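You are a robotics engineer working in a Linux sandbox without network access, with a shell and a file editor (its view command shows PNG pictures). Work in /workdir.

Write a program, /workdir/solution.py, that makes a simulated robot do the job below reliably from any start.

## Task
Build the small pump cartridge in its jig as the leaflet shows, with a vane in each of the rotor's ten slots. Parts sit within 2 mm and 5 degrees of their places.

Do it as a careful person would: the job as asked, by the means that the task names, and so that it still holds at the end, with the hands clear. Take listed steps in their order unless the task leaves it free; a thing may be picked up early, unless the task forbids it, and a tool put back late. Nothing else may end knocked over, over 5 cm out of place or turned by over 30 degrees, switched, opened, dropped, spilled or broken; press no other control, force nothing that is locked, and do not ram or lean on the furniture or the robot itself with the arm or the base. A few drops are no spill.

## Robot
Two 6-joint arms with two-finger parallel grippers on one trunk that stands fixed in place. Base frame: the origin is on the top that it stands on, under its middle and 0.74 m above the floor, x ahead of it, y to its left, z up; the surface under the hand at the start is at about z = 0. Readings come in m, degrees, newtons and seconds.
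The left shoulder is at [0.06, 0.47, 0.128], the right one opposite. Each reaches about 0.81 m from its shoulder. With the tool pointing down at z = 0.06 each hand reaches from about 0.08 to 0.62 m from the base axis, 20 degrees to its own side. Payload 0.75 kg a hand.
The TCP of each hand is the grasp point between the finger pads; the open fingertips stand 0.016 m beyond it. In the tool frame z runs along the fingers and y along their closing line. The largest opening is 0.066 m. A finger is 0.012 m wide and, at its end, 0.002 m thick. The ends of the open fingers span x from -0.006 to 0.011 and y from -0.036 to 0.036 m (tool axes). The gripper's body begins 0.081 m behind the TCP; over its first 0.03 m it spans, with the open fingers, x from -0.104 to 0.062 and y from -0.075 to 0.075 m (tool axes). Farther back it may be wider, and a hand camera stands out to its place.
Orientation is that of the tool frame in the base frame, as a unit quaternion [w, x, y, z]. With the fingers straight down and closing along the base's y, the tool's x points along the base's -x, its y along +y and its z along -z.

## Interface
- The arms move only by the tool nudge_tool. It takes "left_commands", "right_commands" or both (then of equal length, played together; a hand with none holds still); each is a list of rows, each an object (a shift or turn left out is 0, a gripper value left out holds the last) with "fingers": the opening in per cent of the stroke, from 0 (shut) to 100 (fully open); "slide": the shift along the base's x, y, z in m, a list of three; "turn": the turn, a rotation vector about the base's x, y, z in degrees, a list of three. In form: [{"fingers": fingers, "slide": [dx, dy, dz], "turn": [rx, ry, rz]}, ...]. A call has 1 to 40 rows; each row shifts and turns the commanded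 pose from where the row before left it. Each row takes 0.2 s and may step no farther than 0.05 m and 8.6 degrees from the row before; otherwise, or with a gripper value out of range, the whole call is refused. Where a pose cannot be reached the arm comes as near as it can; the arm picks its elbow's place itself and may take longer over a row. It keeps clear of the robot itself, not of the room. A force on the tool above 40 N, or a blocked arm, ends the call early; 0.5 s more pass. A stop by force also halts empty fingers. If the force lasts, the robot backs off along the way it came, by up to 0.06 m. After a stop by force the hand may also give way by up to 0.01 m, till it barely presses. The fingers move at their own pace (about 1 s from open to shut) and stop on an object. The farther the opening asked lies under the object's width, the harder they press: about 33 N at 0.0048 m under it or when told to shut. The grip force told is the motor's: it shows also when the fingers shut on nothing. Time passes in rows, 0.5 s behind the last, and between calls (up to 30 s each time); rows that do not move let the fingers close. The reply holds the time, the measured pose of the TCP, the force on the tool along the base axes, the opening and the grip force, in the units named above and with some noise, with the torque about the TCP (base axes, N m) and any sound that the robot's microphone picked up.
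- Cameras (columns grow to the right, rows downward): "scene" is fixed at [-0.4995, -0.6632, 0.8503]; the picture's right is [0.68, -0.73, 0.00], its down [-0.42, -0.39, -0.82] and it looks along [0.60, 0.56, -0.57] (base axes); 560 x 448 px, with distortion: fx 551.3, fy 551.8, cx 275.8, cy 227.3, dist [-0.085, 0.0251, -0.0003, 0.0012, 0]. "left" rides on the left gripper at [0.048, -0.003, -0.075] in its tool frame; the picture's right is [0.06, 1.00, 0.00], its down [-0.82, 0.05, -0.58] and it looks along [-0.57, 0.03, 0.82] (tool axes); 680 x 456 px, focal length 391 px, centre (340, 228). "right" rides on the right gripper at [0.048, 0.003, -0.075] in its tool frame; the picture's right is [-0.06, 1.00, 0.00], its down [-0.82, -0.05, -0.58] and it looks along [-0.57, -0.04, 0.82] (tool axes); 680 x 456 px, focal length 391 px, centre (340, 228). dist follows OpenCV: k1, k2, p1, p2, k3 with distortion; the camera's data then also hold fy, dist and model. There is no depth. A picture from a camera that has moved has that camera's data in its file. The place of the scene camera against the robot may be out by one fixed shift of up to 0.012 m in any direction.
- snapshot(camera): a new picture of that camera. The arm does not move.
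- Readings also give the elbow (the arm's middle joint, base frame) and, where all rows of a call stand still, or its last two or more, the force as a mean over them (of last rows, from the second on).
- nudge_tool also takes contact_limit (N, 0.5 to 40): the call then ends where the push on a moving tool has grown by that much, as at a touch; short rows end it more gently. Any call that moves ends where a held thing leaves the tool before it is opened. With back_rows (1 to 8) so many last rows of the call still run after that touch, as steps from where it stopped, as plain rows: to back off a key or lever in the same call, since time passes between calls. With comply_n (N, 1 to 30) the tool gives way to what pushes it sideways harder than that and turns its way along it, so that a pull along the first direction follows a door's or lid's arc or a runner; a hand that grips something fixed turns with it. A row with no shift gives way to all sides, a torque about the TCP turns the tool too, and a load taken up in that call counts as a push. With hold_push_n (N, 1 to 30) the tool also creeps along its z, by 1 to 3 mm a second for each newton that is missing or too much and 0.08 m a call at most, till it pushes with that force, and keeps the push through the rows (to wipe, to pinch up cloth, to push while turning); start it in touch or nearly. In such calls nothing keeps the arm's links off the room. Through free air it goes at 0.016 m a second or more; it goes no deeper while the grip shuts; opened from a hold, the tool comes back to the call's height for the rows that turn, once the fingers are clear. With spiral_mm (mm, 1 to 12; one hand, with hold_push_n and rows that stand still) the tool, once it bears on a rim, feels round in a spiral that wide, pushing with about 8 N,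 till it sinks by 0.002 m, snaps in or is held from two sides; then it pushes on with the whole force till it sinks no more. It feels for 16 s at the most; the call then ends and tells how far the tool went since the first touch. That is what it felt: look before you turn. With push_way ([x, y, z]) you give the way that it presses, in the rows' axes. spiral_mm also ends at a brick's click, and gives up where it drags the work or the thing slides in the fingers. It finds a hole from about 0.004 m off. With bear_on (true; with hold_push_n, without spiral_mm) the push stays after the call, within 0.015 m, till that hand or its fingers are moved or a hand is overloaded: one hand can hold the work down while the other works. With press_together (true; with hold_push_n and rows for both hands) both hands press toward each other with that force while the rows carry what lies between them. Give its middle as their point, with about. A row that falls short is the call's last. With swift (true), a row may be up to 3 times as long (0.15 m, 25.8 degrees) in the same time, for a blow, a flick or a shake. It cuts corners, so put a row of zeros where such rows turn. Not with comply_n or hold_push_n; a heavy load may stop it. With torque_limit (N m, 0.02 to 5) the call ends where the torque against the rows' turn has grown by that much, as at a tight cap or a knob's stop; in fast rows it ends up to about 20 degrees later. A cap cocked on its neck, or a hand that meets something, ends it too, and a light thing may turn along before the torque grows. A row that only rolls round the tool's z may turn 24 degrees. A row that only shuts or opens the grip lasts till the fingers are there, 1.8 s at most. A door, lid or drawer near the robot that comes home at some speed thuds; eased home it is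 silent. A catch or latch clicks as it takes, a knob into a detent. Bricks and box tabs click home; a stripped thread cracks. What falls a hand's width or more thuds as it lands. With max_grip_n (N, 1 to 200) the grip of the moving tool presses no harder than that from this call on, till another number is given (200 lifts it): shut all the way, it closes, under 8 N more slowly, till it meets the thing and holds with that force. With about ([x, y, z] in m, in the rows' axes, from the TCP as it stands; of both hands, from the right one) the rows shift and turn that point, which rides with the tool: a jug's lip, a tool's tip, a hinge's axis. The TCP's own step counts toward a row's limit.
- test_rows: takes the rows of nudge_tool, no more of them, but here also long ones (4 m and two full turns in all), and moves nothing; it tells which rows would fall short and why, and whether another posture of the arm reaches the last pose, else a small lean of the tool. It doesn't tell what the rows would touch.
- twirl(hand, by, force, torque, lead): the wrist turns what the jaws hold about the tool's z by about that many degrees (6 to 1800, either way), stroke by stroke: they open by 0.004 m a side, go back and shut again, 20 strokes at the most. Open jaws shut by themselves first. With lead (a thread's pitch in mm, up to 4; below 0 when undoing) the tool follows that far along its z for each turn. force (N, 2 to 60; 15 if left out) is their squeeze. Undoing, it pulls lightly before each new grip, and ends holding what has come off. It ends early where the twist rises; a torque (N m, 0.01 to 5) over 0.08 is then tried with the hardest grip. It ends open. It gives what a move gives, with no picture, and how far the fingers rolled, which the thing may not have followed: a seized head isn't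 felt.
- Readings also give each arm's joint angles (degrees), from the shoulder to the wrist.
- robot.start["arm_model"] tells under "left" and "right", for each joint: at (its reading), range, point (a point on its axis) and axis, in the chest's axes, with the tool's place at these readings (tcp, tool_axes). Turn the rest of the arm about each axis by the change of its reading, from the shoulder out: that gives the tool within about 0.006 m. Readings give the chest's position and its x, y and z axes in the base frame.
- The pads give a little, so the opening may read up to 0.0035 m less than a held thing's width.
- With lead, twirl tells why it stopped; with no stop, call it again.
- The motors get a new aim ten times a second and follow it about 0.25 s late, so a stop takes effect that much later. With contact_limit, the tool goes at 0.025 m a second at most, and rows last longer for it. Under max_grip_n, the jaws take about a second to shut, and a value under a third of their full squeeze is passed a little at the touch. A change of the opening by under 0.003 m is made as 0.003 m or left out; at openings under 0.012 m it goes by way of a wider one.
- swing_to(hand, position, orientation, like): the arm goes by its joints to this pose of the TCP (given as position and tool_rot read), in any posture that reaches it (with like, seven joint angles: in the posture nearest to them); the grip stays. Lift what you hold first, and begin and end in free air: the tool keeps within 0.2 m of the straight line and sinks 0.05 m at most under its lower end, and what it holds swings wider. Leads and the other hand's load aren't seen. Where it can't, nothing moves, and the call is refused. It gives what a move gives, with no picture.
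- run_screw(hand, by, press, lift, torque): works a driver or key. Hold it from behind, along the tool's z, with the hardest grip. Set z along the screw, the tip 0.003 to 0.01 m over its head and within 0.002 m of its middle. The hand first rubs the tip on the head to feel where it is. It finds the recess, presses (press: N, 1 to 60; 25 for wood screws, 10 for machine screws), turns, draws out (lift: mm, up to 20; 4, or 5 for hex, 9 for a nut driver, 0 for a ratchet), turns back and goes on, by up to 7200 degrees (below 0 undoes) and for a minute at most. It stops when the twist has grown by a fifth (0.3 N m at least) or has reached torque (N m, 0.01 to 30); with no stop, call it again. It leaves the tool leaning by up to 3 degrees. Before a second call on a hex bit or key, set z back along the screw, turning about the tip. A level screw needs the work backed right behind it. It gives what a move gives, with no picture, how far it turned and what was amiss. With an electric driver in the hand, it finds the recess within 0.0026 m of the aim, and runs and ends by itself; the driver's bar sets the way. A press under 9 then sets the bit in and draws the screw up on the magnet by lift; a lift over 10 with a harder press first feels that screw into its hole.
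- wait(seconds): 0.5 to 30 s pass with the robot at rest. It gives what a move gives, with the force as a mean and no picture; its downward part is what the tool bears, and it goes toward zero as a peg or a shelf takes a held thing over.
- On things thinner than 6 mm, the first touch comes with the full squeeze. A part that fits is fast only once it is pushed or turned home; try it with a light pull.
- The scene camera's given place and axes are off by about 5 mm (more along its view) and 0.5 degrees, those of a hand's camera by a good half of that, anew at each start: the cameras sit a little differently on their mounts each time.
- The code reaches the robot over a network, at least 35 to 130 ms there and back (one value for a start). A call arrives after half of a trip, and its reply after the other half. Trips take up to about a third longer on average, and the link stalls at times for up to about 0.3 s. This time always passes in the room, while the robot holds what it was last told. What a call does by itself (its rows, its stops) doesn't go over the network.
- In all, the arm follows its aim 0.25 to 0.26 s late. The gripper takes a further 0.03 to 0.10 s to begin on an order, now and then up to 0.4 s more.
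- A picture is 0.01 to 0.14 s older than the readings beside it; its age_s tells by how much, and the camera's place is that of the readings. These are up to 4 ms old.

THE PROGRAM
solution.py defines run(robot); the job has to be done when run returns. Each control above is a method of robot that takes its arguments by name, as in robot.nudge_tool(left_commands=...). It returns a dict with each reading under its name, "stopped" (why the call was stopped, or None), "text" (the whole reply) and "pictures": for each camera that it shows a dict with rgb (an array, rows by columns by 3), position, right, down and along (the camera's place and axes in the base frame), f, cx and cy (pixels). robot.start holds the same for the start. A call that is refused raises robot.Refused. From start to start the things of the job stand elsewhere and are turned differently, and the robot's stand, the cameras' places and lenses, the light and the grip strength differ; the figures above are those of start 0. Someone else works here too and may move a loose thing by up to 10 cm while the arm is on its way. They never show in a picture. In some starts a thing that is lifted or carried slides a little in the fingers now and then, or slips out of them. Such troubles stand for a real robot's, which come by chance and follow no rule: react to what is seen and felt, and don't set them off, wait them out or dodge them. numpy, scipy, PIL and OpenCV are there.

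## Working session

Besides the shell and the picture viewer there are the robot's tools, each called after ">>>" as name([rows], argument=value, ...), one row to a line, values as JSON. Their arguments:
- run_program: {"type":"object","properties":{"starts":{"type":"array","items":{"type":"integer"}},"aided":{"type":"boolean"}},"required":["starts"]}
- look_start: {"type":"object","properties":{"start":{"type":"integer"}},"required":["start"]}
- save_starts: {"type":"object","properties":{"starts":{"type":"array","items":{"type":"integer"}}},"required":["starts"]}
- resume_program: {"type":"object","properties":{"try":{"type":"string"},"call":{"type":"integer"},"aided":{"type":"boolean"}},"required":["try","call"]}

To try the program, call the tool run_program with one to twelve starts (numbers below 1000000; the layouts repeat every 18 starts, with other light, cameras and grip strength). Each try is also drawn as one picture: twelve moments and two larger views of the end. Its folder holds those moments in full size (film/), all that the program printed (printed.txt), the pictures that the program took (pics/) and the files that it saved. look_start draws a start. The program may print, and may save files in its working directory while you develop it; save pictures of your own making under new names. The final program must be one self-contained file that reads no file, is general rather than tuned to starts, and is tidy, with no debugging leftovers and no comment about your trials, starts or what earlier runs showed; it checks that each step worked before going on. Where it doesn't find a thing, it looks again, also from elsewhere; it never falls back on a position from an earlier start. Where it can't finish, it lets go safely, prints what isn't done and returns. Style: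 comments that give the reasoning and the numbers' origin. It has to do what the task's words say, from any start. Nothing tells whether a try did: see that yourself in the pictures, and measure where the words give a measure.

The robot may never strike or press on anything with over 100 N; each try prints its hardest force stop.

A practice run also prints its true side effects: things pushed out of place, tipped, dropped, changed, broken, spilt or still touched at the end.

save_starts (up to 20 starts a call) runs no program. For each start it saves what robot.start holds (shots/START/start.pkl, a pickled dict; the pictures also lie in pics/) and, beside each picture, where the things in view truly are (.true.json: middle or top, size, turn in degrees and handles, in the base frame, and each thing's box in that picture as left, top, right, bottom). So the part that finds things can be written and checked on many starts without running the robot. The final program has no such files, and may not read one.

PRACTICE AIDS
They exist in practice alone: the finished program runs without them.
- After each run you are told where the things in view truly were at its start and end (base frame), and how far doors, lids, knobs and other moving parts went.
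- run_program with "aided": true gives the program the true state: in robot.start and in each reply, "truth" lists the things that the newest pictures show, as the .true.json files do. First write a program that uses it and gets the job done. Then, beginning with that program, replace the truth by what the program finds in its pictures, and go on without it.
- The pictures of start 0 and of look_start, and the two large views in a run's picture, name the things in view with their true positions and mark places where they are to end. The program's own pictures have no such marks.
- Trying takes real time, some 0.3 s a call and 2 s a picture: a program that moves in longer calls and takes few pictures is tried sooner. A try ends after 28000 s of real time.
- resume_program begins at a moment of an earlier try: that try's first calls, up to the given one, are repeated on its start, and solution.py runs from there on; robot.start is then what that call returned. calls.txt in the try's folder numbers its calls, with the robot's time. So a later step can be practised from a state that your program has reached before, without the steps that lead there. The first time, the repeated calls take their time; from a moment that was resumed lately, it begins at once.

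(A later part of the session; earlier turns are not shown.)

```bash
cd /workdir && cat src/g_vanes.py
```

```text
# ---------------------------------------------------------------- the vanes
# Every vane goes in at the same side of the ring, where the cam leaves the most room and the
# slot lies in the arm's own plane, so that the shoulder's and elbow's errors run along the slot.
# The vane then serves as a handle to turn the next slot there.

VANE_GRIP = 8.0                    # how far the pads reach down a vane
VANE_OPENING = 16.0
SLOT_HOME = 25.6                   # radius of a vane's middle at the slot's foot
TIP_IN = 2.0                       # a vane comes to stand where its lower end is, so that end leads by this angle
SLOTS = np.arange(10) * SLOT_PITCH
ALL_POCKETS = range(len(POCKETS))
# Its camera sees a held vane along the pads, and so cannot tell whether it has turned between them.
# Where it does not go in, its end is taken to lie off by these amounts in turn; a slot has 4 mm to spare.
GUESSES = (0, 0, -2.5, 2.5, 0, -5.5, 5.5, -2.5, 2.5, -8.5, 8.5)
# Leaning back, the camera sees under the fingers and the arm reaches farther; the best first.
LEANS = (-22, -15, -28, -34, -41, -47, -8, 0)
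# way: in which the rotor is turned; costs: of bringing a vane there, for each pocket
Station = namedtuple("Station", "arm bearing way costs")
# number, side: the pocket, and from where it is approached; slot: its bearing on the rotor;
# facing: the vane's bearing against the slot's; turn: of the rotor afterwards
Move = namedtuple("Move", "cost number side lean slot facing turn")


def vane_grasp(lean):
    return grasp_at(UP * BODY, VANE_GRIP, 0, lean)


def aim_radius(angle):
    """Where a vane's middle goes in at a bearing in the jig: halfway from the slot's foot to the cam's chamfer."""
    return (SLOT_FOOT + cam_radius(angle) + 0.4) / 2


def in_slot(frame, slot, radius, height, facing, tilt=0.0):
    """A vane's pose at a slot's bearing. Facing 180, its x points inward and the camera stays outside."""
    return frame @ level(polar(radius, slot, height), slot) @ pose(axes=rot([0, tilt, 0]) @ rot(UP * facing))


def as_gripped(arm, grasp, seen):
    """A vane's pose in the tool frame. The pads set its plane; only its place and turn in that
    plane are as they were seen."""
    offset = twist_to(np.eye(4), grasp @ inv(arm.pose) @ seen)
    return inv(grasp) @ nudged(np.eye(4), offset * [1, 0, 1, 0, 1, 0])


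def feed(arm, shape, held, mouth, see, deepest=BODY, short=2.5):
    """Lowers a held vane into an opening until the fingertips are 5 mm above it; let go, it slides
    the rest. mouth() is the pose in which it meets the opening, and see(view, others) renews that.
    The push is too light to turn it between the pads, so it has gone in if the hand gets down,
    or stays no more than short above. Returns its pose in the tool frame and how deep it is."""
    for guess in GUESSES:
        hover = raised(mouth(), 10) @ inv(held)
        if norm(twist_to(arm.pose, hover)) > 20:
            arm.travel(raised(hover, 12))
        arm.come_down(hover, 2.0, tries=2)
        view = arm.look()
        vane = view.fit(shape, view.tool @ held, [0.03, 0.4, 0.03, 0.7, 0.05, 0.5])
        print('held', guess, twist_to(np.eye(4), inv(view.tool @ held) @ vane.pose))  #D
        seen = inv(view.tool) @ vane.pose if vane.score > FAIR else held
        if see(view, [(shape, view.tool @ seen)]):
            seen = seen @ pose([guess, 0, 0])
            goal = mouth() @ inv(seen)
            depth = min(deepest, apply(goal, gripper_hull(0))[:, 2].min() - mouth()[2, 3] - 5)
            touch_down(arm, goal)
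            if sink(arm, goal[2, 3] - depth, PUSH, goal[2, 3] - PUSH) < short:
                return seen, depth
        arm.lift(14 + (mouth() - arm.pose @ held)[2, 3])
    raise Trouble("it does not go in")


def slot_is_filled(view, rotor, slot):
    """An empty slot has under 0.7 of the brightness of the rotor's top beside it, a vane's end
    over 1.0. None if the view does not show the slot."""
    inside = apply(rotor, [polar(radius, slot, BODY) for radius in np.arange(25, 29.1, 0.5)])
    beside = apply(rotor, [polar(radius, slot + off, BODY) for radius in (24, 26, 28) for off in (-14, 14)])
    if not view.unhidden(np.vstack([inside, beside]), [(PLATE, rotor @ pose(-UP * PLATE_TOP))]).all():
        return None
    inside, beside = (np.median(view.colours(view.project(points)[None]).mean(2)) for points in (inside, beside))
    print('   slot', slot, round(inside), round(beside))  #D
    return inside > 0.8 * beside


class VaneFitter(Builder):
    """Also brings the vanes from their block into the rotor's slots."""

    def __init__(self, robot):
        super().__init__(robot)
        self.stock = set(ALL_POCKETS)   # the pockets that hold a vane
        self.empty = list(SLOTS)        # bearings of the empty slots, on the rotor

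    @property
    def rotor(self):
        return self.places["jig"] @ self.built["rotor"][1]

    @property
    def turned(self):
        return yaw_of(self.built["rotor"][1])

    @property
    def turn_due(self):
        """The least turn after which the rotor stands as the leaflet draws it: a slot on the cam's long axis."""
        return wrap(90 - self.turned, SLOT_PITCH)

    def in_pocket(self, number, side=0):
        return self.places["block"] @ level(POCKETS[number], side)

    def over_pocket(self, number, side, lean):
        """The tool's pose for the last look at a vane; from a little behind, its faces show."""
        return raised(backed(self.in_pocket(number, side) @ pose([-10, 0, 0]) @ vane_grasp(lean), HOVER - 15), 15)

    # ------------------------------------------------------------ taking stock

    def see_rotor(self, view, others=()):
        """Renews the jig's place, the rotor's turn on the shaft and its place within its bore's play."""
        if not self.see_jig(view, others):
            return False
        jig = self.places["jig"]
        expected, others = jig @ level(UP * PLATE_TOP, self.turned), [(self.stack(["rotor"]), jig), *others]
        sighting = best_of(ROTOR, [view.fit(ROTOR, expected, [0.5, 0.5, 0.5, 0.4, 0.4, 3], others),
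                                   view.find(ROTOR, expected, 2, [0.5, 0.5, 0.5, 0.4, 0.4, 10], others=others)])
        if sighting.score > FAIR:
            self.built["rotor"] = ROTOR, inv(jig) @ sighting.pose
        return sighting.score > FAIR

    def see_block(self, view, others=()):
        """Renews the block's place, if the view shows it about where it was."""
        others = [(VANE, self.in_pocket(number)) for number in self.stock] + list(others)
        sighting = view.find(BLOCK, upright(self.places["block"]), 15, LEVEL, 4, others)
        if sighting.score < GOOD or sighting.seen < 40:
            return False
        self.places["block"] = sighting.pose
        return True

    def see_vane(self, view, number, side=0):
        """The vane in a pocket. It has play there, and may lean towards either face by 5 degrees."""
        return max((view.fit(VANE, self.in_pocket(number, side) @ pose(axes=rot([lean, 0, 0])),
                             [0.7, 0.7, 0.3, 0.5, 0.5, 2], [(BLOCK, self.places["block"])], (4, 3, 2, 2))
                    for lean in (0, -4, 4)), key=lambda s: s.score)

    def count_slots(self, arm):
        """Looks from above which of the ten slots are empty."""
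        self.ready(arm)
        votes = {slot: [] for slot in SLOTS}
        for view in self.views_of(arm, apply(self.places["jig"], UP * STACK_TOP), (150, 160, 170, 180)):
            if self.see_rotor(view):
                for slot in SLOTS:
                    votes[slot] += [vote for vote in [slot_is_filled(view, self.rotor, slot)] if vote is not None]
            if all(abs(2 * sum(vote) - len(vote)) >= 2 for vote in votes.values()):
                break
        if not all(votes.values()):
            raise Trouble("the rotor's slots cannot be made out")
        self.empty = [slot for slot in SLOTS if np.mean(votes[slot]) <= 0.5]

    def count_pockets(self, arm):
        """Finds the block and looks which pockets hold a vane. From over 20 degrees off the vertical,
        a full pocket scores 0.38 at the least and an empty one at the most; in doubt, the count stays."""
        self.locate(arm, BLOCK)
        unknown = set(ALL_POCKETS)
        for view in self.views_of(arm, apply(self.places["block"], UP * BLOCK_TOP), (200, 220, 200), OBLIQUE):
            if self.see_block(view):
                for number in sorted(unknown):
                    vane = self.see_vane(view, number)
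                    oblique = unit((view.camera - vane.pose)[:3, 3])[2] < np.cos(np.radians(20))
                    if oblique and vane.seen >= 60 and not 0.3 < vane.score < FAIR:
                        unknown.remove(number)
                        self.stock = self.stock | {number} if vane.score > 0.3 else self.stock - {number}
            if not unknown:
                break
        print('STOCK', sorted(self.stock), 'unknown', unknown)  #D

    # ------------------------------------------------------------ planning

    def pocket_cost(self, arm, number, lean):
        """How awkward it is to take a vane, and the side from which it is best done."""
        def cost(side):
            goal = self.in_pocket(number, side) @ vane_grasp(lean)
            return (self.cost(arm, goal, VANE_OPENING, ["block"]) + arm.strain(raised(goal, 50))
                    + self.cost(arm, self.over_pocket(number, side, lean), VANE_OPENING, ["block"]) / 2)
        return min((cost(side), side) for side in (0, 180))

    def slot_cost(self, arm, there, turn, lean, facing=180):
        """How awkward it is to put a vane in at a bearing in the jig, and to turn the rotor with it."""
        jig = self.places["jig"]
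        entry = in_slot(jig, there, aim_radius(there), STACK_TOP + 20, facing) @ vane_grasp(lean)
        end = in_slot(jig, there + turn, SLOT_HOME, STACK_TOP - 10, facing, TIP_IN) @ vane_grasp(lean)
        cost = sum(self.cost(arm, T, VANE_OPENING, ["jig"]) for T in (entry, end))
        if cost == np.inf or abs(arm.angles_at(entry) - arm.angles_at(end)).max() > 130:
            return np.inf   # a nearly straight wrist would whirl round in the turn
        askew = wrap(yaw_of(jig) + there - bearing(arm.chain.shoulder - jig[:3, 3]), 180)
        return cost + 0.3 * (abs(askew) + abs(wrap(there - 90, 180)) + abs(lean - LEANS[0])) + 30 * (facing == 0)

    def choose_station(self):
        """The arm, bearing and way that suit the remaining vanes and the empty slots best.
        Anticlockwise is preferred, as the fitted vanes then stay at their slots' feet."""
        def effort(station):
            return (np.minimum(station.costs[list(self.stock or ALL_POCKETS)], 2 * AWKWARD).mean()
                    + 25 * (station.way < 0) + 0.3 * abs(wrap(empty - station.bearing)).min())
        options, empty = [], np.array(self.empty) + self.turned
        for arm in self.arms:
            pockets = np.array([[self.pocket_cost(arm, number, lean)[0] for lean in LEANS] for number in ALL_POCKETS])
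            if pockets.min() > FAR:
                continue
            stations = []
            for side, off, way in product((-90, 90), range(-30, 31, 10), (-1, 1)):
                costs = (pockets + [self.slot_cost(arm, side + off, way * SLOT_PITCH, lean) for lean in LEANS]).min(1)
                stations += [Station(arm, side + off, way, costs)] * bool(costs.min() < FAR)
            if stations:
                station = min(stations, key=effort)
                # The empty slots may lie where this arm can hardly begin.
                first = self.choose_move(station, ALL_POCKETS).cost - station.costs.min()
                options.append((effort(station) + max(0, first - AWKWARD / 2), station))
        if not options:
            raise Trouble("no arm reaches both the vanes and the jig")
        return min(options, key=lambda option: option[0])[1]

    def choose_move(self, station, numbers):
        """The easiest way of bringing a vane from one of the pockets into an empty slot: best into one at
        the station, and with the turn that brings the next one there or, at last, the rotor to its place."""
        arm, best = station.arm, Move(FAR, *[None] * 6)
        pockets = {lean: min((*self.pocket_cost(arm, number, lean), number) for number in numbers) for lean in LEANS}
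        to_station = {slot: wrap(station.bearing - self.turned - slot) for slot in self.empty}
        for slot in sorted(self.empty, key=lambda slot: abs(to_station[slot])):
            turns = [turn for other, turn in to_station.items() if other != slot] or self.turn_due + SLOTS - 180
            wanted = min(turns, key=lambda turn: abs(turn - 0.7 * station.way * SLOT_PITCH))
            wanted = np.clip(wanted, -1.5 * SLOT_PITCH, 1.5 * SLOT_PITCH)
            for lean, facing, turn in product(LEANS, (180, 0), (wanted, 0)):
                cost, side, number = pockets[lean]
                cost += 0.6 * abs(to_station[slot]) + 2 * abs(wanted - turn)
                if cost < best.cost:
                    cost += self.slot_cost(arm, slot + self.turned, turn, lean, facing)
                if cost < best.cost:
                    best = Move(cost, number, side, lean, slot, facing, turn)
        return best

    # ------------------------------------------------------------ one vane

    def take_vane(self, arm, number, side, lean):
        """Grips the vane in a pocket and returns its pose in the tool frame."""
        grasp = vane_grasp(lean)
        view = arm.look_from(self.over_pocket(number, side, lean), VANE_OPENING)
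        if not self.see_block(view):
            raise Trouble("the block is no longer where it was")
        self.stock.remove(number)
        vane, pocket = self.see_vane(view, number, side), self.in_pocket(number, side)
        if vane.score < FAIR:
            raise Trouble("its pocket is empty")
        standing = nudged(pocket, twist_to(pocket, vane.pose) * [1, 1, 1, 0, 0, 1])   # as the pads will set it up
        reach_for(arm, standing @ grasp, UP * (VANE_GRIP + 5), 0.8)
        arm.take_hold(VANE_THICKNESS)
        return as_gripped(arm, grasp, standing)

    def pocket(self, arm, shape, held, number, side):
        """Stands a held vane in a pocket."""
        feed(arm, shape, held, lambda: raised(self.in_pocket(number, side), POCKET_DEPTH),
             self.see_block, deepest=POCKET_DEPTH, short=5.5)
        arm.let_go(30)
        self.stock.add(number)

    def relay(self, station):
        """Moves vanes into handier pockets, with either arm, where that is easier than bringing
        them straight to the station. Returns whether it moved any."""
        def easiest(arm, number):
            return min((taking + placing + station.costs[pocket], lean, side, pocket, pocket_side)
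                       for lean in LEANS for taking, side in [self.pocket_cost(arm, number, lean)]
                       for pocket in set(ALL_POCKETS) - self.stock
                       for placing, pocket_side in [self.pocket_cost(arm, pocket, lean)])
        before = set(self.stock)
        for number in sorted(self.stock, key=lambda number: -station.costs[number])[:len(POCKETS) - len(self.stock)]:
            arm = min(self.arms, key=lambda arm: easiest(arm, number))
            if easiest(arm, number)[0] >= min(FAR, station.costs[number]):
                continue
            if arm is not self.active:
                self.ready(arm)
                self.locate(arm, BLOCK)
            _, lean, side, pocket, pocket_side = easiest(arm, number)
            print('RELAY', arm.side, number, _, lean, side, pocket, pocket_side)  #D
            held = self.take_vane(arm, number, side, lean)
            arm.lift(45)
            self.pocket(arm, VANE, held, pocket, pocket_side)
        return self.stock != before

    def turn_rotor(self, arm, move, held, depth):
        """Leads the vane round, and inward to its slot's foot so that it stays off the cam."""
        def tool_at(turn, radius, tilt):
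            return in_slot(self.rotor, move.slot + turn, radius, BODY - depth, move.facing, tilt) @ inv(held)
        start, end = (0, aim_radius(move.slot + self.turned), 0), (move.turn, SLOT_HOME, TIP_IN)
        poses = list(starmap(tool_at, np.linspace(start, end, 13)))
        arm.follow(poses)
        print('turned', twist_to(np.eye(4), inv(poses[-1] @ held) @ arm.pose @ held), arm.force)  #D
        # Far out, the joints' play may lift the hand on the way; 7 mm in the slot are enough to guide the vane.
        if sink(arm, poses[-1][2, 3] + 3, PUSH) + 3 > depth - 7:
            arm.shunned.append(poses[-1])
            raise Trouble("it has come out of its slot")
        # Friction keeps the arm about 2 mm short of its command.
        arm.creep(twist_to(arm.pose, tool_at(move.turn, SLOT_HOME - 2, TIP_IN)) * [1, 1, 0, 0, 0, 1], step=1.5)
        print('turned', twist_to(np.eye(4), inv(poses[-1] @ held) @ arm.pose @ held), arm.force)  #D
        self.built["rotor"] = ROTOR, self.built["rotor"][1] @ level((0, 0, 0), move.turn)

    def trim_rotor(self, arm, held):
        """A turn by a vane misses by about 1.5 degrees; the last one is checked while the vane is still held."""
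        for _ in range(3):
            view = arm.look()
            if not self.see_rotor(view, [(VANE, view.tool @ held)]) or not 2 < abs(self.turn_due) < 9:
                print('TRIM', round(self.turn_due, 1))  #D
                return
            print('TRIM', round(self.turn_due, 1))  #D
            swivel(arm, self.rotor, self.turn_due)

    def fit_vane(self, arm, move):
        """Brings a vane from its pocket into a slot, turns the rotor on with it, and looks whether it is in."""
        def mouth():
            return in_slot(self.rotor, move.slot, aim_radius(move.slot + self.turned), BODY, move.facing)
        print('VANE', move, round(move.slot + self.turned))  #D
        held = self.take_vane(arm, move.number, move.side, move.lean)
        try:
            arm.lift(45)
            held, depth = feed(arm, VANE, held, mouth, self.see_rotor)
            with arm.eased_afterwards():
                self.turn_rotor(arm, move, held, depth)
                if len(self.empty) == 1:
                    self.trim_rotor(arm, held)
        except Trouble:
            if arm.holding:
                self.pocket(arm, VANE, held, move.number, move.side)
            raise
        arm.let_go(30)
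        self.empty.remove(move.slot)
        left, view = len(self.empty), arm.look()
        # All slots look alike, so only the neighbours tell that the rotor has not turned by one more or less.
        if not (self.see_rotor(view) and all(slot_is_filled(view, self.rotor, slot) == (slot not in self.empty)
                                             for slot in SLOTS if abs(wrap(slot - move.slot)) <= SLOT_PITCH)):
            self.count_slots(arm)
        if len(self.empty) > left:
            raise Trouble("it has not ended up in its slot")
```

```bash
cd /workdir && cat src/a_head.py src/d_arm.py
```

```text
"""Builds the small pump cartridge: rotor, cam ring, ten vanes, inlet cover.

Lengths are in mm and angles in degrees; poses are 4x4 matrices in the base frame.
"""
import copy
from collections import namedtuple
from contextlib import contextmanager
from itertools import product, starmap

import cv2
import numpy as np
from scipy.optimize import least_squares
from scipy.spatial.transform import Rotation

UP = np.array([0.0, 0.0, 1.0])


class Trouble(Exception):
    """A step that could not be done."""


class Slip(Trouble):
    """What a hand held has left it."""


class Halt(Trouble):
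    """A move was ended by force. The command then falls back to where the arm is, and a loaded arm sags."""


@contextmanager
def tolerating(subject):
    """Tells what went wrong and goes on, so that the caller can try again."""
    try:
        yield
    except Trouble as trouble:
        print(f"{subject}: {trouble}.")


# ---------------------------------------------------------------- poses

def rot(vector):
    """Rotation matrix of a rotation vector in degrees."""
    return cv2.Rodrigues(np.radians(np.asarray(vector, float)))[0]


def rotvec(matrix):
    return Rotation.from_matrix(matrix[:3, :3]).as_rotvec(degrees=True)


def pose(place=(0, 0, 0), axes=None):
    T = np.eye(4)
    T[:3, 3] = place
    if axes is not None:
        T[:3, :3] = axes
    return T


def level(place, yaw):
    """An upright pose."""
    return pose(place, rot(UP * yaw))


def inv(T):
    return pose(-T[:3, :3].T @ T[:3, 3], T[:3, :3].T)


def apply(T, points):
    return np.asarray(points, float) @ T[:3, :3].T + T[:3, 3]


def nudged(T, twist):
    """T shifted by twist[:3] and turned about its own origin by twist[3:], along the outer axes."""
    return pose(T[:3, 3] + twist[:3], rot(twist[3:]) @ T[:3, :3])


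def twist_to(T, goal):
    """The twist with which nudged() takes T to goal."""
    return np.r_[goal[:3, 3] - T[:3, 3], rotvec(goal[:3, :3] @ T[:3, :3].T)]


def raised(T, height):
    return pose(T[:3, 3] + UP * height, T[:3, :3])


def at_height(T, height):
    return raised(T, height - T[2, 3])


def backed(T, height):
    """A tool pose drawn back along the fingers till it is that much higher. However the tool
    leans, what lay between them then stays in its camera's picture."""
    return T @ pose(UP * height / T[2, 2])


def upright(T):
    return level(T[:3, 3], yaw_of(T))


def yaw_of(T):
    return np.degrees(np.arctan2(T[1, 0] - T[0, 1], T[0, 0] + T[1, 1]))


def tilt_of(T):
    return np.degrees(np.arccos(np.clip(T[2, 2], -1, 1)))


def wrap(angle, period=360.0):
    return (angle + period / 2) % period - period / 2


def polar(radius, angle, z=0.0):
    return np.array([radius * np.cos(np.radians(angle)), radius * np.sin(np.radians(angle)), z])


def bearing(vector):
    return np.degrees(np.arctan2(vector[1], vector[0]))


def norm(vector):
    return float(np.linalg.norm(vector))


def unit(vectors):
    return vectors / np.maximum(np.linalg.norm(vectors, axis=-1, keepdims=True), 1e-9)


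def pointing_down(yaw, lean=0.0):
    """Tool axes with the fingers down. The camera then looks along the bearing yaw;
    a positive lean swings the fingertips back under it, so that it looks more steeply."""
    return rot(UP * yaw) @ rot([0, 180 + lean, 0])


# ---------------------------------------------------------------- the arms

JOINTS = [0, 1, 3, 4, 5, 6]       # of the seven readings, the third belongs to no joint
STROKE = 66.0
TRAVEL_HEIGHT = 150.0             # of the TCP: whatever hangs from it then clears the pins by 25 mm
# Friction: a moving joint trails its command by this much, and rests while the command is nearer.
PLAY = np.array([0.18, 0.63, 0.45, 0.22, 0.28, 0.32])
BASE_LIMIT = 77.5                 # turned a degree less than this, an arm meets the robot's body
HAND_MIDDLE = -117 * UP           # in the tool frame: where the weight of the wrist, the hand and a part acts
# The gripper's rail, bracket and camera in the tool frame, as the other hand's camera shows them.
GRIPPER_BODY = np.array([[x, y, -81] for x in (-22, 22) for y in range(-75, 76, 25)]
                        + [[x, y, -102] for x in (-104, -75, -45) for y in (-40, 0, 40)]
                        + [[x, y, z] for x, z in ((44, -68), (64, -80)) for y in (-15, 15)])


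def gripper_hull(opening):
    """Points on the outside of the gripper and its fingers, in the tool frame."""
    fingers = [[x, side * (opening / 2 + y), z] for side in (-1, 1)
               for x, y, z in ((-2, 2, 15), (9, 2, 15), (-12, 15, -15), (14, 15, -15), (-20, 35, -45), (22, 35, -45))]
    return np.vstack([GRIPPER_BODY, fingers])


class Chain:
    """An arm's kinematics."""

    def __init__(self, model, chest):
        self.home = np.array(model["at"])[JOINTS]
        self.limits = np.array(model["range"])[JOINTS]
        self.limits[0, 1] = BASE_LIMIT
        self.limits[2, 0] += 33   # this bend in the elbow keeps 15 mm of reach in hand for the command's lead
        self.points = np.array(model["point"])[JOINTS] * 1000 + chest
        self.axes = unit(np.array(model["axis"])[JOINTS])
        self.tool = pose(np.array(model["tcp"]) * 1000 + chest,
                         Rotation.from_matrix(np.array(model["tool_axes"]).T).as_matrix())
        self.shoulder = self.points[1]

    def forward(self, angles):
        """The tool's pose and its Jacobian."""
        T, points, axes = np.eye(4), [], []
        for point, axis, change in zip(self.points, self.axes, angles - self.home):
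            points.append(apply(T, point))
            axes.append(T[:3, :3] @ axis)
            turn = rot(axis * change)
            T = T @ pose(point - turn @ point, turn)
        T = T @ self.tool
        return T, np.vstack([np.radians(np.cross(axes, T[:3, 3] - np.array(points))).T, np.transpose(axes)])

    def solve(self, goal):
        """Joint angles for a pose in the elbow-up posture, or None if it is out of reach."""
        angles = np.array([bearing(goal[:3, 3] - self.shoulder) * self.axes[0, 2], 0, 80, 0, 100, 0])
        T, jacobian = self.forward(angles)
        angles[5] += wrap(yaw_of(goal @ inv(T))) * np.sign(jacobian[5, 5])
        for _ in range(16):
            T, jacobian = self.forward(angles)
            miss = twist_to(T, goal)
            if norm(miss) < 0.01:
                return np.r_[angles[:5], wrap(angles[5])]
            change = np.linalg.solve(jacobian.T @ jacobian + 1e-3 * np.eye(6), jacobian.T @ miss)
            angles += change * min(1.0, 25 / abs(change).max())
        return None

    def margin(self, angles):
        """Degrees to the nearest joint limit."""
        return min((angles - self.limits[:, 0]).min(), (self.limits[:, 1] - angles).min())


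class Arm:
    """One arm with its camera. self.pose is the TCP's reading, corrected by the joint offsets
    found so far. Every move is sent as the difference between a goal and that pose, so sag and
    friction make the arm stop short rather than overshoot."""

    def __init__(self, robot, side):
        self.robot, self.side = robot, side
        self.sign = 1 if side == "left" else -1
        self.chain = Chain(robot.start["arm_model"][side], np.array(robot.start["chest position"]) * 1000)
        self.offsets, self.mount_known = np.zeros(6), False
        self.jig = None           # where this arm, once calibrated, sees the jig; the two differ by up to 25 mm
        self.holding = 0.0        # the opening, while something is held
        self.lead = np.zeros(6)   # how far each joint's command is ahead of it, apart from the sag
        self.ahead = np.zeros(6)  # the rows sent since it was last zeroed, less the way that the tool went
        self.shunned = []         # poses that it failed to get to
        along = unit(np.array([-0.5738, 0.0345 * self.sign, 0.8183]))
        down = unit(np.cross(along, [0.06 * self.sign, 0.9982, 0]))
        self.mount = pose([47.6, -2.9 * self.sign, -75.7], np.array([np.cross(down, along), down, along]).T)
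        self.note(robot.start)
        self.calibrate_mount(robot.start["pictures"][side])

    def note(self, reply):
        w, x, y, z = reply[f"{self.side}_tool_rot"]
        self.reading = pose(np.array(reply[f"{self.side}_position"]) * 1000,
                            Rotation.from_quat([x, y, z, w]).as_matrix())
        self.angles = np.array(reply[f"{self.side}_joint angles"])[JOINTS]
        self.opening = reply[f"{self.side}_gripper_width"] * 1000
        self.force = np.array(reply[f"{self.side}_force"])
        self.halted = reply["stopped"]
        self.stopped = self.halted or next((reply[key] for key in reply if "out of reach" in key), None)
        self.reply = reply  #D

    def corrected(self, reading, angles, offsets):
        return reading @ inv(self.chain.forward(angles)[0]) @ self.chain.forward(angles + offsets)[0]

    @property
    def pose(self):
        return self.corrected(self.reading, self.angles, self.offsets)

    # ------------------------------------------------------------ moving

    def in_joints(self, twists):
        return np.linalg.solve(self.chain.forward(self.angles)[1], np.transpose(twists)).T

    def play(self, twists, opening=None, rest=1):
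        """Sends one row for each twist, then some that stand still while the arm catches up."""
        rows = [{"slide": (twist[:3] / 1000).tolist(), "turn": twist[3:].tolist()} for twist in twists]
        rows += [{} for _ in range(rest)]
        if opening is not None:
            rows[0]["fingers"] = float(np.clip(100 * opening / STROKE, 0, 100))
            self.holding = 0.0
        before = self.reading
        for first in range(0, len(rows), 40):
            try:
                self.note(self.robot.nudge_tool(**{f"{self.side}_commands": rows[first:first + 40]}))
            except self.robot.Refused as refusal:
                raise Trouble(f"a move was refused: {refusal}") from refusal
            if self.stopped:
                break
        twists, went = np.reshape(twists, (-1, 6)), twist_to(before, self.reading)
        self.track_lead(self.in_joints(twists), self.in_joints(went))
        self.ahead = np.zeros(6) if self.stopped else self.ahead + twists.sum(0) - went
        if self.opening < 0.6 * self.holding:
            self.holding = 0.0
            raise Slip("it slipped out of the fingers")
        if self.halted:
            raise Halt(self.halted)

    def track_lead(self, steps, went):
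        """Over a short move the readings tell the lead; over a long one the sag changes too much."""
        if self.stopped:
            self.lead = np.zeros(6)
        elif abs(steps).sum(0).max() < 3:
            lead = np.clip(self.lead + steps.sum(0) - went, -1.2 * PLAY, 1.2 * PLAY)
            self.lead = np.where(abs(went) > 0.25, (lead + PLAY * np.sign(went)) / 2, lead)
        else:
            for step in steps:
                self.lead = np.clip(self.lead + step, -PLAY, PLAY)

    def slack(self, twist):
        """The row that takes up the play of those joints that the twist is going to move."""
        wanted = self.in_joints(twist)
        way = np.sign(wanted)
        missing = way * np.maximum(PLAY - way * self.lead, 0) * np.minimum(abs(wanted) / 0.12, 1)
        return self.chain.forward(self.angles)[1] @ missing

    def creep(self, twist, step=3.0):
        """A short, straight move, slow enough for the arm not to swing on at its end."""
        count = int(max(norm(twist[:3]) / step, norm(twist[3:]) / 3)) + 1
        self.play([self.slack(twist)] + [twist / count] * count)

    @contextmanager
    def eased_afterwards(self):
        """Takes back the sideways push that some moves build up, so that the hand does not spring aside as it opens."""
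        self.ahead = np.zeros(6)
        yield
        self.play([self.ahead * [-1, -1, 0, 0, 0, 0] / 3] * 3)

    def lift(self, height):
        self.creep(np.r_[UP * max(height, 0), 0, 0, 0], step=6)

    def come_down(self, goal, tolerance, tries=6):
        """Steps down to a pose, correcting sideways on the way. Turning back up would cost the
        shoulder's whole play and shake the rest, so the pose may end a little low."""
        for _ in range(tries):
            miss = twist_to(self.pose, goal)
            if norm(miss[:2]) < tolerance and miss[2] > -1.5 and norm(miss[3:]) < 1:
                break
            miss[2] = min(0.0, miss[2] if miss[2] > -4 else 0.75 * miss[2])
            self.creep(miss)

    def angles_at(self, goal):
        """What the joints read when the tool is truly at a pose."""
        angles = self.chain.solve(goal)
        if angles is None:
            raise Trouble(f"the {self.side} arm cannot reach {np.round(goal[:3, 3])}")
        return angles - self.offsets

    def follow(self, poses):
        """Moves as from the first of the poses through the others. As the wrist rolls, the joints'
        offsets tilt the tool another way, so the rows go from reading to reading."""
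        readings = [self.chain.forward(self.angles_at(T))[0] for T in poses]
        twists = list(map(twist_to, readings, readings[1:]))
        self.play([self.slack(twists[0])] + twists)

    def go(self, *goals, speed=35.0, opening=None):
        """Legs through the goals, eased in and out. A short leg is straight. A long one swings as
        the joints do, which keeps them inside their ranges, but its height changes evenly."""
        path, angles = [self.reading], self.angles
        for end in map(self.angles_at, goals):
            here, there = path[-1], self.chain.forward(end)[0]
            rounding = twist_to(self.chain.forward(angles)[0], here)
            way = twist_to(here, there)
            count = int(1.5 * max(norm(way[:3]) / speed, max(norm(way[3:]), *abs(end - angles)[3:]) / 7)) + 1
            for t in np.arange(1, count + 1) / count:
                t = t * t * (3 - 2 * t)
                T = nudged(self.chain.forward(angles + t * (end - angles))[0], rounding * (1 - t))
                even = slice(0 if norm(way[:2]) < 40 else 2, 3)
                T[even, 3] = here[even, 3] + t * way[even]
                path.append(T)
            angles = end
        twists = []
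        for a, b in zip(path, path[1:]):
            twist = twist_to(a, b)
            parts = int(max(norm(twist[:3]) / 49, norm(twist[3:]) / 8.4)) + 1
            twists += [twist / parts] * parts
        self.play(twists, opening)

    def above(self, T):
        """Where to turn from going up to going across; a little lower if the arm cannot rise that far."""
        for height in (TRAVEL_HEIGHT, TRAVEL_HEIGHT - 20, TRAVEL_HEIGHT - 40):
            if height > T[2, 3] + 12 and self.margin(at_height(T, height)) > min(0, self.margin(T)) - 0.5:
                return at_height(T, height)
        return T

    def travel(self, goal, opening=None):
        """Up, across above everything on the bench, and down to the goal. At the edge of its
        reach the arm may break off a row; it then goes on from there."""
        for _ in range(4 * (self.chain.solve(goal) is not None)):
            here = self.pose
            corners = [corner for T in (here, goal) for corner in [self.above(T)] if corner is not T]
            if norm((goal - here)[:2, 3]) < 25 and norm(rotvec(goal @ inv(here))) < 20:
                corners = []
            try:
                self.go(*corners, goal, opening=opening)
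            except Halt:
                self.lift((self.above(self.pose) - self.pose)[2, 3])
                continue
            if not self.stopped or norm((goal - self.pose)[:3, 3]) < 20:
                return
        self.shunned.append(goal)
        raise Trouble(f"the {self.side} arm does not get there")

    def grip(self, opening):
        """Moves the fingers alone and waits until they stand still."""
        self.play([], opening, rest=2)
        for _ in range(4):
            before = self.opening
            self.play([], rest=1)
            if abs(self.opening - before) < 0.3:
                break

    def take_hold(self, width):
        """Shuts the fingers on something of about that width."""
        self.grip(0.0)
        if abs(self.opening - width) > min(3.0, 0.6 * width):
            raise Trouble(f"the fingers shut to {self.opening:.1f} mm instead of {width:.1f} mm")
        self.holding = self.opening

    def let_go(self, lift):
        """Opens just enough to come free, as other things may stand close by, and draws back.
        A hand that was pressing may jolt as it opens; the stop that follows takes the push away."""
        opening = max(14.0, self.opening + 11)
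        try:
            self.grip(opening)
        except Halt:
            self.grip(opening)
        self.lift(lift)

    # ------------------------------------------------------------ choosing poses

    def margin(self, goal):
        angles = self.chain.solve(goal)
        return -np.inf if angles is None else self.chain.margin(angles - self.offsets)

    def strain(self, goal, reach=np.inf):
        """How awkward a pose is for the joints; infinite if it is out of reach. With the elbow bent
        by under 50 degrees the hand wanders by several mm in small moves, and sooner under a load.
        reach is how far out the middle of the hand may be for the shoulder still to lift that load."""
        angles = self.chain.solve(goal)
        margin = 0 if angles is None else self.chain.margin(angles - self.offsets)
        if margin < 2.5:
            return np.inf
        stretch = max(0, (70 if reach < np.inf else 60) - angles[2])
        overload = max(0, norm((apply(goal, HAND_MIDDLE) - self.chain.shoulder)[:2]) - reach + 25)
        failures = sum(norm(twist_to(T, goal) * [1, 1, 0.3, 1, 1, 1]) < 30 for T in self.shunned)
        return (2 * max(0, 8 - margin) + 0.02 * abs(angles - self.angles).sum() + 0.1 * stretch ** 2
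                + 0.05 * overload ** 2 + 80 * failures)

    def aimed_at(self, point, distance, yaw, lean):
        """The tool pose that shows a point in the free part of the picture, above the fingertips."""
        axes = pointing_down(yaw, lean)
        ray = self.mount[:3, :3] @ unit(np.array([0, -0.2, 1]))
        return pose(point - axes @ (self.mount[:3, 3] + distance * ray), axes)

    # ------------------------------------------------------------ seeing

    def look(self):
        self.play([])   # a picture may be older than the readings, so stand still first
        picture = self.robot.snapshot(camera=self.side)["pictures"][self.side]
        if not self.mount_known and self.opening > STROKE - 1:
            self.calibrate_mount(picture)
        return View(picture, self.pose, self.mount, self.opening)

    def look_from(self, goal, opening):
        """A close view. Coming from farther out, where it sags more, the arm may arrive 30 mm high."""
        self.travel(goal, opening)
        if norm((goal - self.pose)[:3, 3]) > 10:
            self.come_down(goal, 0, tries=1)
        return self.look()

    def calibrate_mount(self, picture):
        """The camera sits some 2 mm differently each time; the open fingers' outline tells how."""
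        view = View(picture, np.eye(4), self.mount, None)
        fingers = view.fit(finger_shape(self.opening), np.eye(4), [3, 3, 3, 0.25, 0.25, 0.25],
                           reaches=(30, 20, 12, 8, 5, 3, 2, 2))
        if fingers.score > 0.8:
            self.mount, self.mount_known = inv(fingers.pose) @ self.mount, True

    def calibrate_joints(self, records):
        """Finds the joint offsets under which all sightings of one thing agree and show it level
        on the bench. A record is a reading, its joint angles and the thing in the tool frame.
        Returns the thing's pose."""
        def misses(x):
            errors = np.array([twist_to(level(x[6:9], x[9]), self.corrected(reading, angles, x[:6]) @ thing)
                               for reading, angles, thing in records])
            # Each term is scaled by its scatter: a sighting's, the offsets' and that of the bench's height.
            return np.r_[np.ravel(errors / [0.4, 0.4, 0.4, 0.3, 0.3, 0.2]), x[:6] / [1, 1, 1, 2, 2, 2], x[8] / 4]
        first = records[0][0] @ records[0][2]
        x = least_squares(misses, np.r_[self.offsets, first[:3, 3], yaw_of(first)], loss="soft_l1").x
        self.offsets = x[:6]
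        return level(x[6:9], x[9])
```

```bash
cd /workdir && cat src/e_bench.py && sed -n 1,200p src/f_parts.py
```

```text
# ---------------------------------------------------------------- keeping track of the bench

ROUGH = [20, 20, 10, 4, 4, 10]      # slack of a fit before the arm is calibrated
LEVEL = [20, 20, 5, 0.7, 0.7, 10]   # and after, for a thing that stands on the bench
GOOD = 0.55                         # true fits score 0.5 to 0.9; wrong ones that a wide search turns up, 0.5 at most
FAIR = 0.42                         # where a thing is expected and missing, the fit scores under 0.3
AWKWARD, FAR = 80.0, 300.0          # costs from which on a thing is hard to reach, and out of reach
STEEP, OBLIQUE = (10, -10, -28), (-10, -28)   # the tool's leans for looking, the best first
# Spots to look at, likely ones first; a picture from 330 mm shows about 130 mm round each.
SURVEY = {"left": [(260, 120), (260, 300), (110, 160), (390, 150), (390, 320), (110, 340), (260, 470), (400, 470)],
          "right": [(240, -100), (380, -50), (130, -150), (140, 0), (260, -250), (390, -250), (110, -320)]}
# What the gripper has to keep clear of: half sizes of a box, the radius of a rim round it, its top.
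BULK = {"jig": (0, 0, 46, PIN_TOP), "rotor": (0, 0, 31, BODY), "ring": (0, 0, 46, BODY),
        "cover": (0, 0, 46, BOSS_TOP), "block": (24, 62, 0, 38), "mast": (0, 0, 40, 500),
        "left base": (0, 0, 60, 180), "right base": (0, 0, 60, 180)}
LEAFLET = 370.0                     # it stands somewhere beyond this x, leaning back


class Bench:
    """Knows where things were last seen, and finds them again."""

    def __init__(self, robot):
        self.arms = [Arm(robot, "left"), Arm(robot, "right")]
        self.places = {f"{arm.side} base": at_height(pose(arm.chain.shoulder), 0) for arm in self.arms}
        self.places["mast"] = np.eye(4)
        self.active = None

    def park(self, arm):
        arm.play([])
        arm.travel(pose([250, 390 * arm.sign, 240], pointing_down(0)))

    def use(self, arm):
        """Sends the other arm out of the way."""
        if self.active is not arm:
            self.park(next(other for other in self.arms if other is not arm))
            self.active = arm
            if arm.jig is not None:
                self.places["jig"] = arm.jig
            arm.play([])

    def gaps(self, points, ignoring):
        """For each thing, how near it is to the nearest of the points."""
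        for name, place in self.places.items():
            if name not in ignoring:
                *half, rim, top = BULK[name]
                local = apply(inv(place), points)
                beside = np.linalg.norm(np.maximum(abs(local[:, :2]) - half, 0), axis=1) - rim
                yield np.maximum(beside, local[:, 2] - top).min()

    def crowding(self, goal, opening, ignoring=()):
        """A cost for how near the gripper comes to things: 0 from 15 mm on, 60 at a touch.
        Reaching towards the leaflet costs too."""
        hull = apply(goal, gripper_hull(opening))
        return (sum(4 * max(0, 15 - gap) + 20 * max(0, -gap) for gap in self.gaps(hull, ignoring))
                + 4 * max(0, 15 - apply(goal, GRIPPER_BODY)[:, 2].min())
                + 0.5 * max(0, (hull[:, 0] - 0.5 * hull[:, 2]).max() - LEAFLET))

    def cost(self, arm, goal, opening=STROKE, ignoring=()):
        """How awkward a pose is, for the joints and for want of room."""
        return arm.strain(goal) + self.crowding(goal, opening, ignoring)

    def look_at(self, arm, point, distance, earlier=(), leans=STEEP):
        """A view of a point from a convenient pose, as unlike the earlier views as may be; or None."""
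        options = []
        for lean, yaw in product(leans, range(0, 360, 30)):
            T = arm.aimed_at(point, distance, yaw, lean)
            apart = [norm(twist_to(T, view.tool) * [1, 1, 1, 0.5, 0.5, 0.5]) for view in earlier]
            cost = self.cost(arm, T)
            if cost < 70:
                options.append((cost + 0.2 * abs(lean - leans[0]) - 0.3 * min(apart + [120]), T))
        if not options:
            return None
        self.use(arm)
        try:
            arm.travel(min(options, key=lambda option: option[0])[1], opening=STROKE)
        except Trouble:
            return None
        return arm.look()

    def views_of(self, arm, point, distances, leans=STEEP, earlier=()):
        """Views of a point, one after another as they are asked for, each from elsewhere."""
        views = list(earlier)
        for distance in distances:
            view = self.look_at(arm, point, distance, views, leans)
            if view is not None:
                views.append(view)
                yield view

    def spot(self, view, shape, near, radius, slack, cell):
        """Notes a thing's place if the view shows most of it, standing within radius of a point.
        Ring, cover and plate share their outline and holes, so it must also fit better than those."""
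        sighting = view.find(shape, level((*near[:2], 0), 0), radius, slack, count=4, cell=cell)
        if sighting.score < GOOD or sighting.seen < 0.45 * len(shape.edges):
            return False
        if shape is RING or shape is COVER:
            for twin in (JIG, COVER if shape is RING else RING):
                if view.find(twin, at_height(upright(sighting.pose), 0), 50, slack, cell=cell).score > sighting.score:
                    return False
        self.places[shape.name] = sighting.pose if slack is LEVEL else upright(sighting.pose)
        return True

    def survey(self, shapes):
        """Looks over the bench, spot by spot, until all the shapes are found; then once more, from
        nearer and from other sides."""
        missing, earlier = list(shapes), []
        arms = sorted(self.arms, key=lambda arm: arm is not (self.active or self.arms[0]))
        for distance in (330, 270):
            for arm in arms:
                for x, y in SURVEY[arm.side]:
                    view = self.look_at(arm, np.array([x, y, 20.0]), distance, earlier if distance < 300 else ())
                    if view is not None:
                        earlier.append(view)
                        missing = [shape for shape in missing if not self.spot(view, shape, (x, y), 220, ROUGH, 2.0)]
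                    if not missing:
                        return
        raise Trouble("cannot find the " + ", ".join(shape.name for shape in missing))

    def locate(self, arm, shape, others=()):
        """Looks for a thing round its last place, as it may have been moved, or have fallen onto
        the others; then everywhere."""
        last = self.places[shape.name][:3, 3] * [1, 1, 0]
        for view in self.views_of(arm, last + UP * shape.faces[-1], (220, 300, 260)):
            if self.spot(view, shape, last, 130, LEVEL, 1.5):
                return
            if others:
                sighting = view.find_askew(shape, last, 110, range(0, 85, 14), others)
                print('askew', None if sighting.pose is None else P(sighting.pose), sighting.score, sighting.seen)  #D
                if sighting.score > GOOD:
                    self.places[shape.name] = sighting.pose
                    return
        self.survey([shape])

    def calibrate(self, arm, shape):
        """Looks at the jig from several sides to find the arm's joint offsets."""
        records = []
        for view in self.views_of(arm, apply(self.places["jig"], UP * shape.faces[-1]), (230, 200, 190, 200, 160)):
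            sighting = best_of(shape, [view.find(shape, raised(upright(self.places["jig"]), height), 60, ROUGH, 12,
                                                 count=2, cell=1.5, reaches=reaches)
                                       for height, reaches in ((0, NARROW), (-6, WIDE), (6, WIDE))])
            if sighting.score > FAIR:
                records.append((arm.reading, arm.angles, inv(view.tool) @ sighting.pose))
                self.places["jig"] = arm.calibrate_joints(records)
        if len(records) < 3:
            raise Trouble(f"the {arm.side} camera does not show the jig well")
        arm.jig = self.places["jig"]


# ---------------------------------------------------------------- putting one thing into another

PUSH = 7.0      # how far the command goes below a rim; the arm presses with about 1 N for each mm
HOVER = 35.0    # height of the fingertips above a thing for the last look before it is gripped
IN_HAND = [2, 2, 2, 3, 3, 3]
# The pins' chamfers catch a hole from 1.2 mm off, so spots 1.5 mm apart leave no gap.
SPOTS = [np.zeros(2)] + [polar(1.5, angle)[:2] for angle in range(0, 360, 60)]


def grasp_at(point, depth, yaw, lean):
    """The tool pose that has the pads reach depth below a point on a thing's top."""
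    axes = pointing_down(yaw, lean)
    return pose(point - UP * depth / 2 - axes @ (FINGERTIP - UP * depth / 2), axes)


def reach_for(arm, goal, back, tolerance):
    """Brings the open fingers down on both sides of a thing, from the shift back."""
    arm.come_down(pose(back) @ goal, 0.9)
    arm.come_down(goal, tolerance, tries=4)
    print('at grasp', twist_to(goal, arm.pose))  #D
    if arm.pose[2, 3] > goal[2, 3] + 3:
        arm.shunned.append(goal)
        raise Trouble("the fingers do not get down beside it")


def see_held(view, shape, held):
    """A held thing's pose in the tool frame. It may have slid along the pads or turned between them.
    In a weak grip the ring pries them apart: it droops, or a pin under it tips it up."""
    side = np.sign(held[1, 3])
    best = Sighting(None, 0.0, 0)
    for droop, down, turn in product((0, 7, -7) if shape is RING else (0,), (0, 4, 8), (0, 8, -8, 16, -16)):
        slid = raised(view.tool @ pose(axes=rot([side * droop, turn, 0])) @ held, -down)
        best = max(best, view.fit(shape, slid, IN_HAND, reaches=WIDE), key=lambda s: s.score)
        if best.score > GOOD:
            break
    if best.score < FAIR:
        raise Trouble("it does not sit in the fingers as it should")
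    print('held', twist_to(np.eye(4), inv(view.tool @ held) @ best.pose))  #D
    return inv(view.tool) @ best.pose


def touch_down(arm, goal):
    """Lines up just above the pose at which a held thing meets its hole, and pushes lightly past it."""
    arm.come_down(raised(goal, 3), 0.6)
    print('  entry', twist_to(goal, arm.pose))  #D
    arm.creep(twist_to(arm.pose, raised(goal, -PUSH)), step=1.5)


def feel_in(arm, rim, held, depth):
    """Lowers a held part to the pose rim, where it meets the pins or the shaft, and on to a depth.
    Each move scatters by about 0.6 mm, so where it stays on them it is slid round under a light push."""
    touch_down(arm, rim @ inv(held))
    command = -PUSH
    for spot in np.repeat(SPOTS, 3, axis=0):
        miss = apply(rim, (*spot, 0)) - (arm.pose @ held)[:3, 3]
        print('  feel', spot, twist_to(np.eye(4), inv(rim) @ arm.pose @ held), arm.force)  #D
        if miss[2] > depth:
            break
        way = np.r_[miss[:2] * min(1.0, 1.5 / norm(miss[:2])), 0, 0, 0, 0] * (norm(miss[:2]) > 0.35)
        way += arm.slack(way)
        way[2] = min(0.0, -miss[2] - PUSH - command)
        command += way[2]
        count = int(max(norm(way[:2]) / 0.6, -way[2] / 1.5)) + 1
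        arm.play([way / count] * count)


def has_entered(T):
    """Whether a part, posed against the rim, is below it at both pins. Heights are good to 2 mm."""
    return apply(T, [(x, y, 0) for x, y in PIN_HOLES])[:, 2].max() < -3.5


def sink(arm, height, push=2 * PUSH, command=np.inf):
    """Lets the tool down to a height, or until it bears on something with about push newtons, and
    returns how far it stays above. A slight rocking keeps a close fit from wedging."""
    command = min(command, arm.pose[2, 3])
    for attempt in range(8):
        left = arm.pose[2, 3] - height
        print('  sink', round(left, 1), round(command - height, 1), PT(arm.pose), arm.force)  #D
        way = min(left, push, command - arm.pose[2, 3] + push)
        if left < 1 or way < 1:
            break
        count = int(way / 1.5) + 1
        rocking = [np.r_[0, 0, 0, polar(0.6 * (attempt > 1), 90 * row)] for row in range(4 * (count // 4))]
        rocking += [np.zeros(6)] * (count % 4)
        arm.play([np.r_[-UP * way / count, 0, 0, 0] + rock for rock in rocking])
        command -= way
    return arm.pose[2, 3] - height


def swivel(arm, frame, turn):
    """Turns the hand about a frame's upright axis. Friction holds it back, so that takes several goes."""
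    goal = frame @ level((0, 0, 0), turn) @ inv(frame) @ arm.pose
    for _ in range(5):
        arm.creep(twist_to(arm.pose, goal) * [1, 1, 0, 0, 0, 1], step=1.5)
        print('turned', twist_to(goal, arm.pose), arm.force)  #D
        if abs(twist_to(arm.pose, goal)[5]) < 0.5:
            break


# ---------------------------------------------------------------- rotor, ring and cover

# built: how it looks in its place; top, width: of what is gripped; depth: how far the fingertips
# reach below that top; opening: of the fingers before; seat: the height of its underside when built
# in; entry: the height at which it first meets the jig; release: how far above its seat it is let
# go (the finger in the ring's bore cannot pass the rotor); reach: how far out an arm can lift it
Part = namedtuple("Part", "shape built top width depth opening seat entry release reach")
PARTS = {"rotor": Part(ROTOR, ROTOR, BODY, 62.0, 18.0, STROKE, PLATE_TOP, SHAFT_TOP - 2, -0.5, 520.0),
         "ring": Part(RING, FILLED_RING, BODY, 12.9, 16.0, 30.0, PLATE_TOP, PIN_TOP, 18.0, 487.0),
         "cover": Part(COVER, COVER, BOSS_TOP, 36.6, 11.0, 52.0, STACK_TOP, PIN_TOP, -0.5, 530.0)}
# turn: of the part on the plate; clearing: where it is set down instead, to be taken anew from there
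Plan = namedtuple("Plan", "cost arm grasp turn clearing", defaults=(np.inf, None, None, None, None))
CLEARINGS = [np.array([x, y, 0.0]) for x, y in product(range(140, 341, 40), range(-320, 321, 40))]


def grasps_for(part, steepest):
    """Ways to hold a part, in its own frame. Rotor and boss are held across; the ring is too wide
    for that and is held by its wall. The tool may lean about the line along which it closes."""
    leans = [0] + [sign * lean for lean in (10, 18, 25, 32, 40, 48, 55, 62) if lean <= steepest for sign in (1, -1)]
    for lean, yaw in product(leans, range(0, 360, 15)):
        if part.shape is not RING:
            yield grasp_at(UP * part.top, part.depth, yaw, lean), 0.5 * abs(lean)
            continue
        for side in (-90, 90):
            way = polar(1, yaw + side)
            wall = (RING_RADIUS + cam_radius(yaw + side)) / 2
            yield grasp_at(UP * part.top + way * wall, part.depth, yaw, lean), 0.5 * abs(lean) + 6 * abs(way[0])


class Builder(Bench):
    """Puts the large parts on the plate."""

    def __init__(self, robot):
        super().__init__(robot)
        self.built = {}     # name: the part's shape and its pose on the plate

    def stack(self, without=()):
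        """The plate with what is built on it."""
        return combined([(PLATE, np.eye(4))] + [body for name, body in self.built.items() if name not in without])

    def ready(self, arm):
        self.use(arm)
        if arm.jig is None:
            self.calibrate(arm, self.stack() if self.built else JIG)

    def see_jig(self, view, others=(), loaded=False):
        """Renews the jig's place from a view, if that shows it well. The rotor may have turned, so
        it is left out as soon as the ring gives enough edges. Past a large part too little of the
        jig shows to tell its distance, so its height and tilt are then taken as known."""
        shape, jig = self.stack(["rotor"] if "ring" in self.built else []), upright(self.active.jig)
        slack = [3, 3, 0.15, 0.15, 0.15, 0.7] if loaded else [5, 5, 4, 0.7, 0.7, 1.5]
        if len(view.outline(shape, jig, others)[0]) < 60:
            return False
        sighting = view.fit(shape, jig, slack, others, WIDE)
        if sighting.score < GOOD:
            sighting = max(sighting, view.find(shape, jig, 20, slack, 7 if loaded else 16, others, count=3),
                           key=lambda s: s.score)
        if sighting.score < FAIR or sighting.seen < 50:
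            return False
        self.places["jig"] = sighting.pose
        if not loaded:
            self.active.jig = sighting.pose
        return True

    def lifting_cost(self, arm, part, tool, ignoring=()):
        """How awkward it is to hold a part at a pose of the tool, and to lift it from there."""
        ignoring = [part.shape.name, *ignoring]
        cost = self.cost(arm, tool, part.opening, ignoring)
        if cost < np.inf:
            cost += arm.strain(at_height(tool, TRAVEL_HEIGHT), part.reach)
            cost += self.crowding(backed(tool, part.depth + HOVER), part.opening, ignoring) / 2
        return cost

    def plan_direct(self, part, place):
        """The best arm, grasp and turn for taking a part from a place to the jig. The ring's lean
        stays small enough for the camera to see its top while it is held."""
        best, jig = Plan(), self.places["jig"]
        for arm in self.arms:
            if norm(place[:2, 3] - arm.chain.shoulder[:2]) > 700:
                continue
            for grasp, cost in grasps_for(part, 32 if part.shape is RING else 48):
                cost += (arm is not self.active) * 5
                if cost < best.cost:
                    cost += self.lifting_cost(arm, part, place @ grasp)
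                for turn in np.arange(90 if part.shape is ROTOR else 0, 450, part.shape.period):
                    if cost >= best.cost:
                        break
                    goal = jig @ level(UP * part.seat, turn) @ grasp
                    if part.shape is ROTOR and abs((inv(jig) @ goal)[0, 1]) > 0.6:
                        continue    # the fingers would come down on the pins
                    total = cost + self.lifting_cost(arm, part, goal, ["jig"])
                    if total < best.cost:
                        best = Plan(total, arm, grasp, turn)
        return best

    def plan_detour(self, part, place):
        """The best way of taking a part from a place to a clear one, from which an arm can bring it to the jig."""
        def effort(arm, point, ignoring=()):
            return min(self.lifting_cost(arm, part, grasp_at(point + UP * part.top, 0, yaw, -20), ignoring)
```

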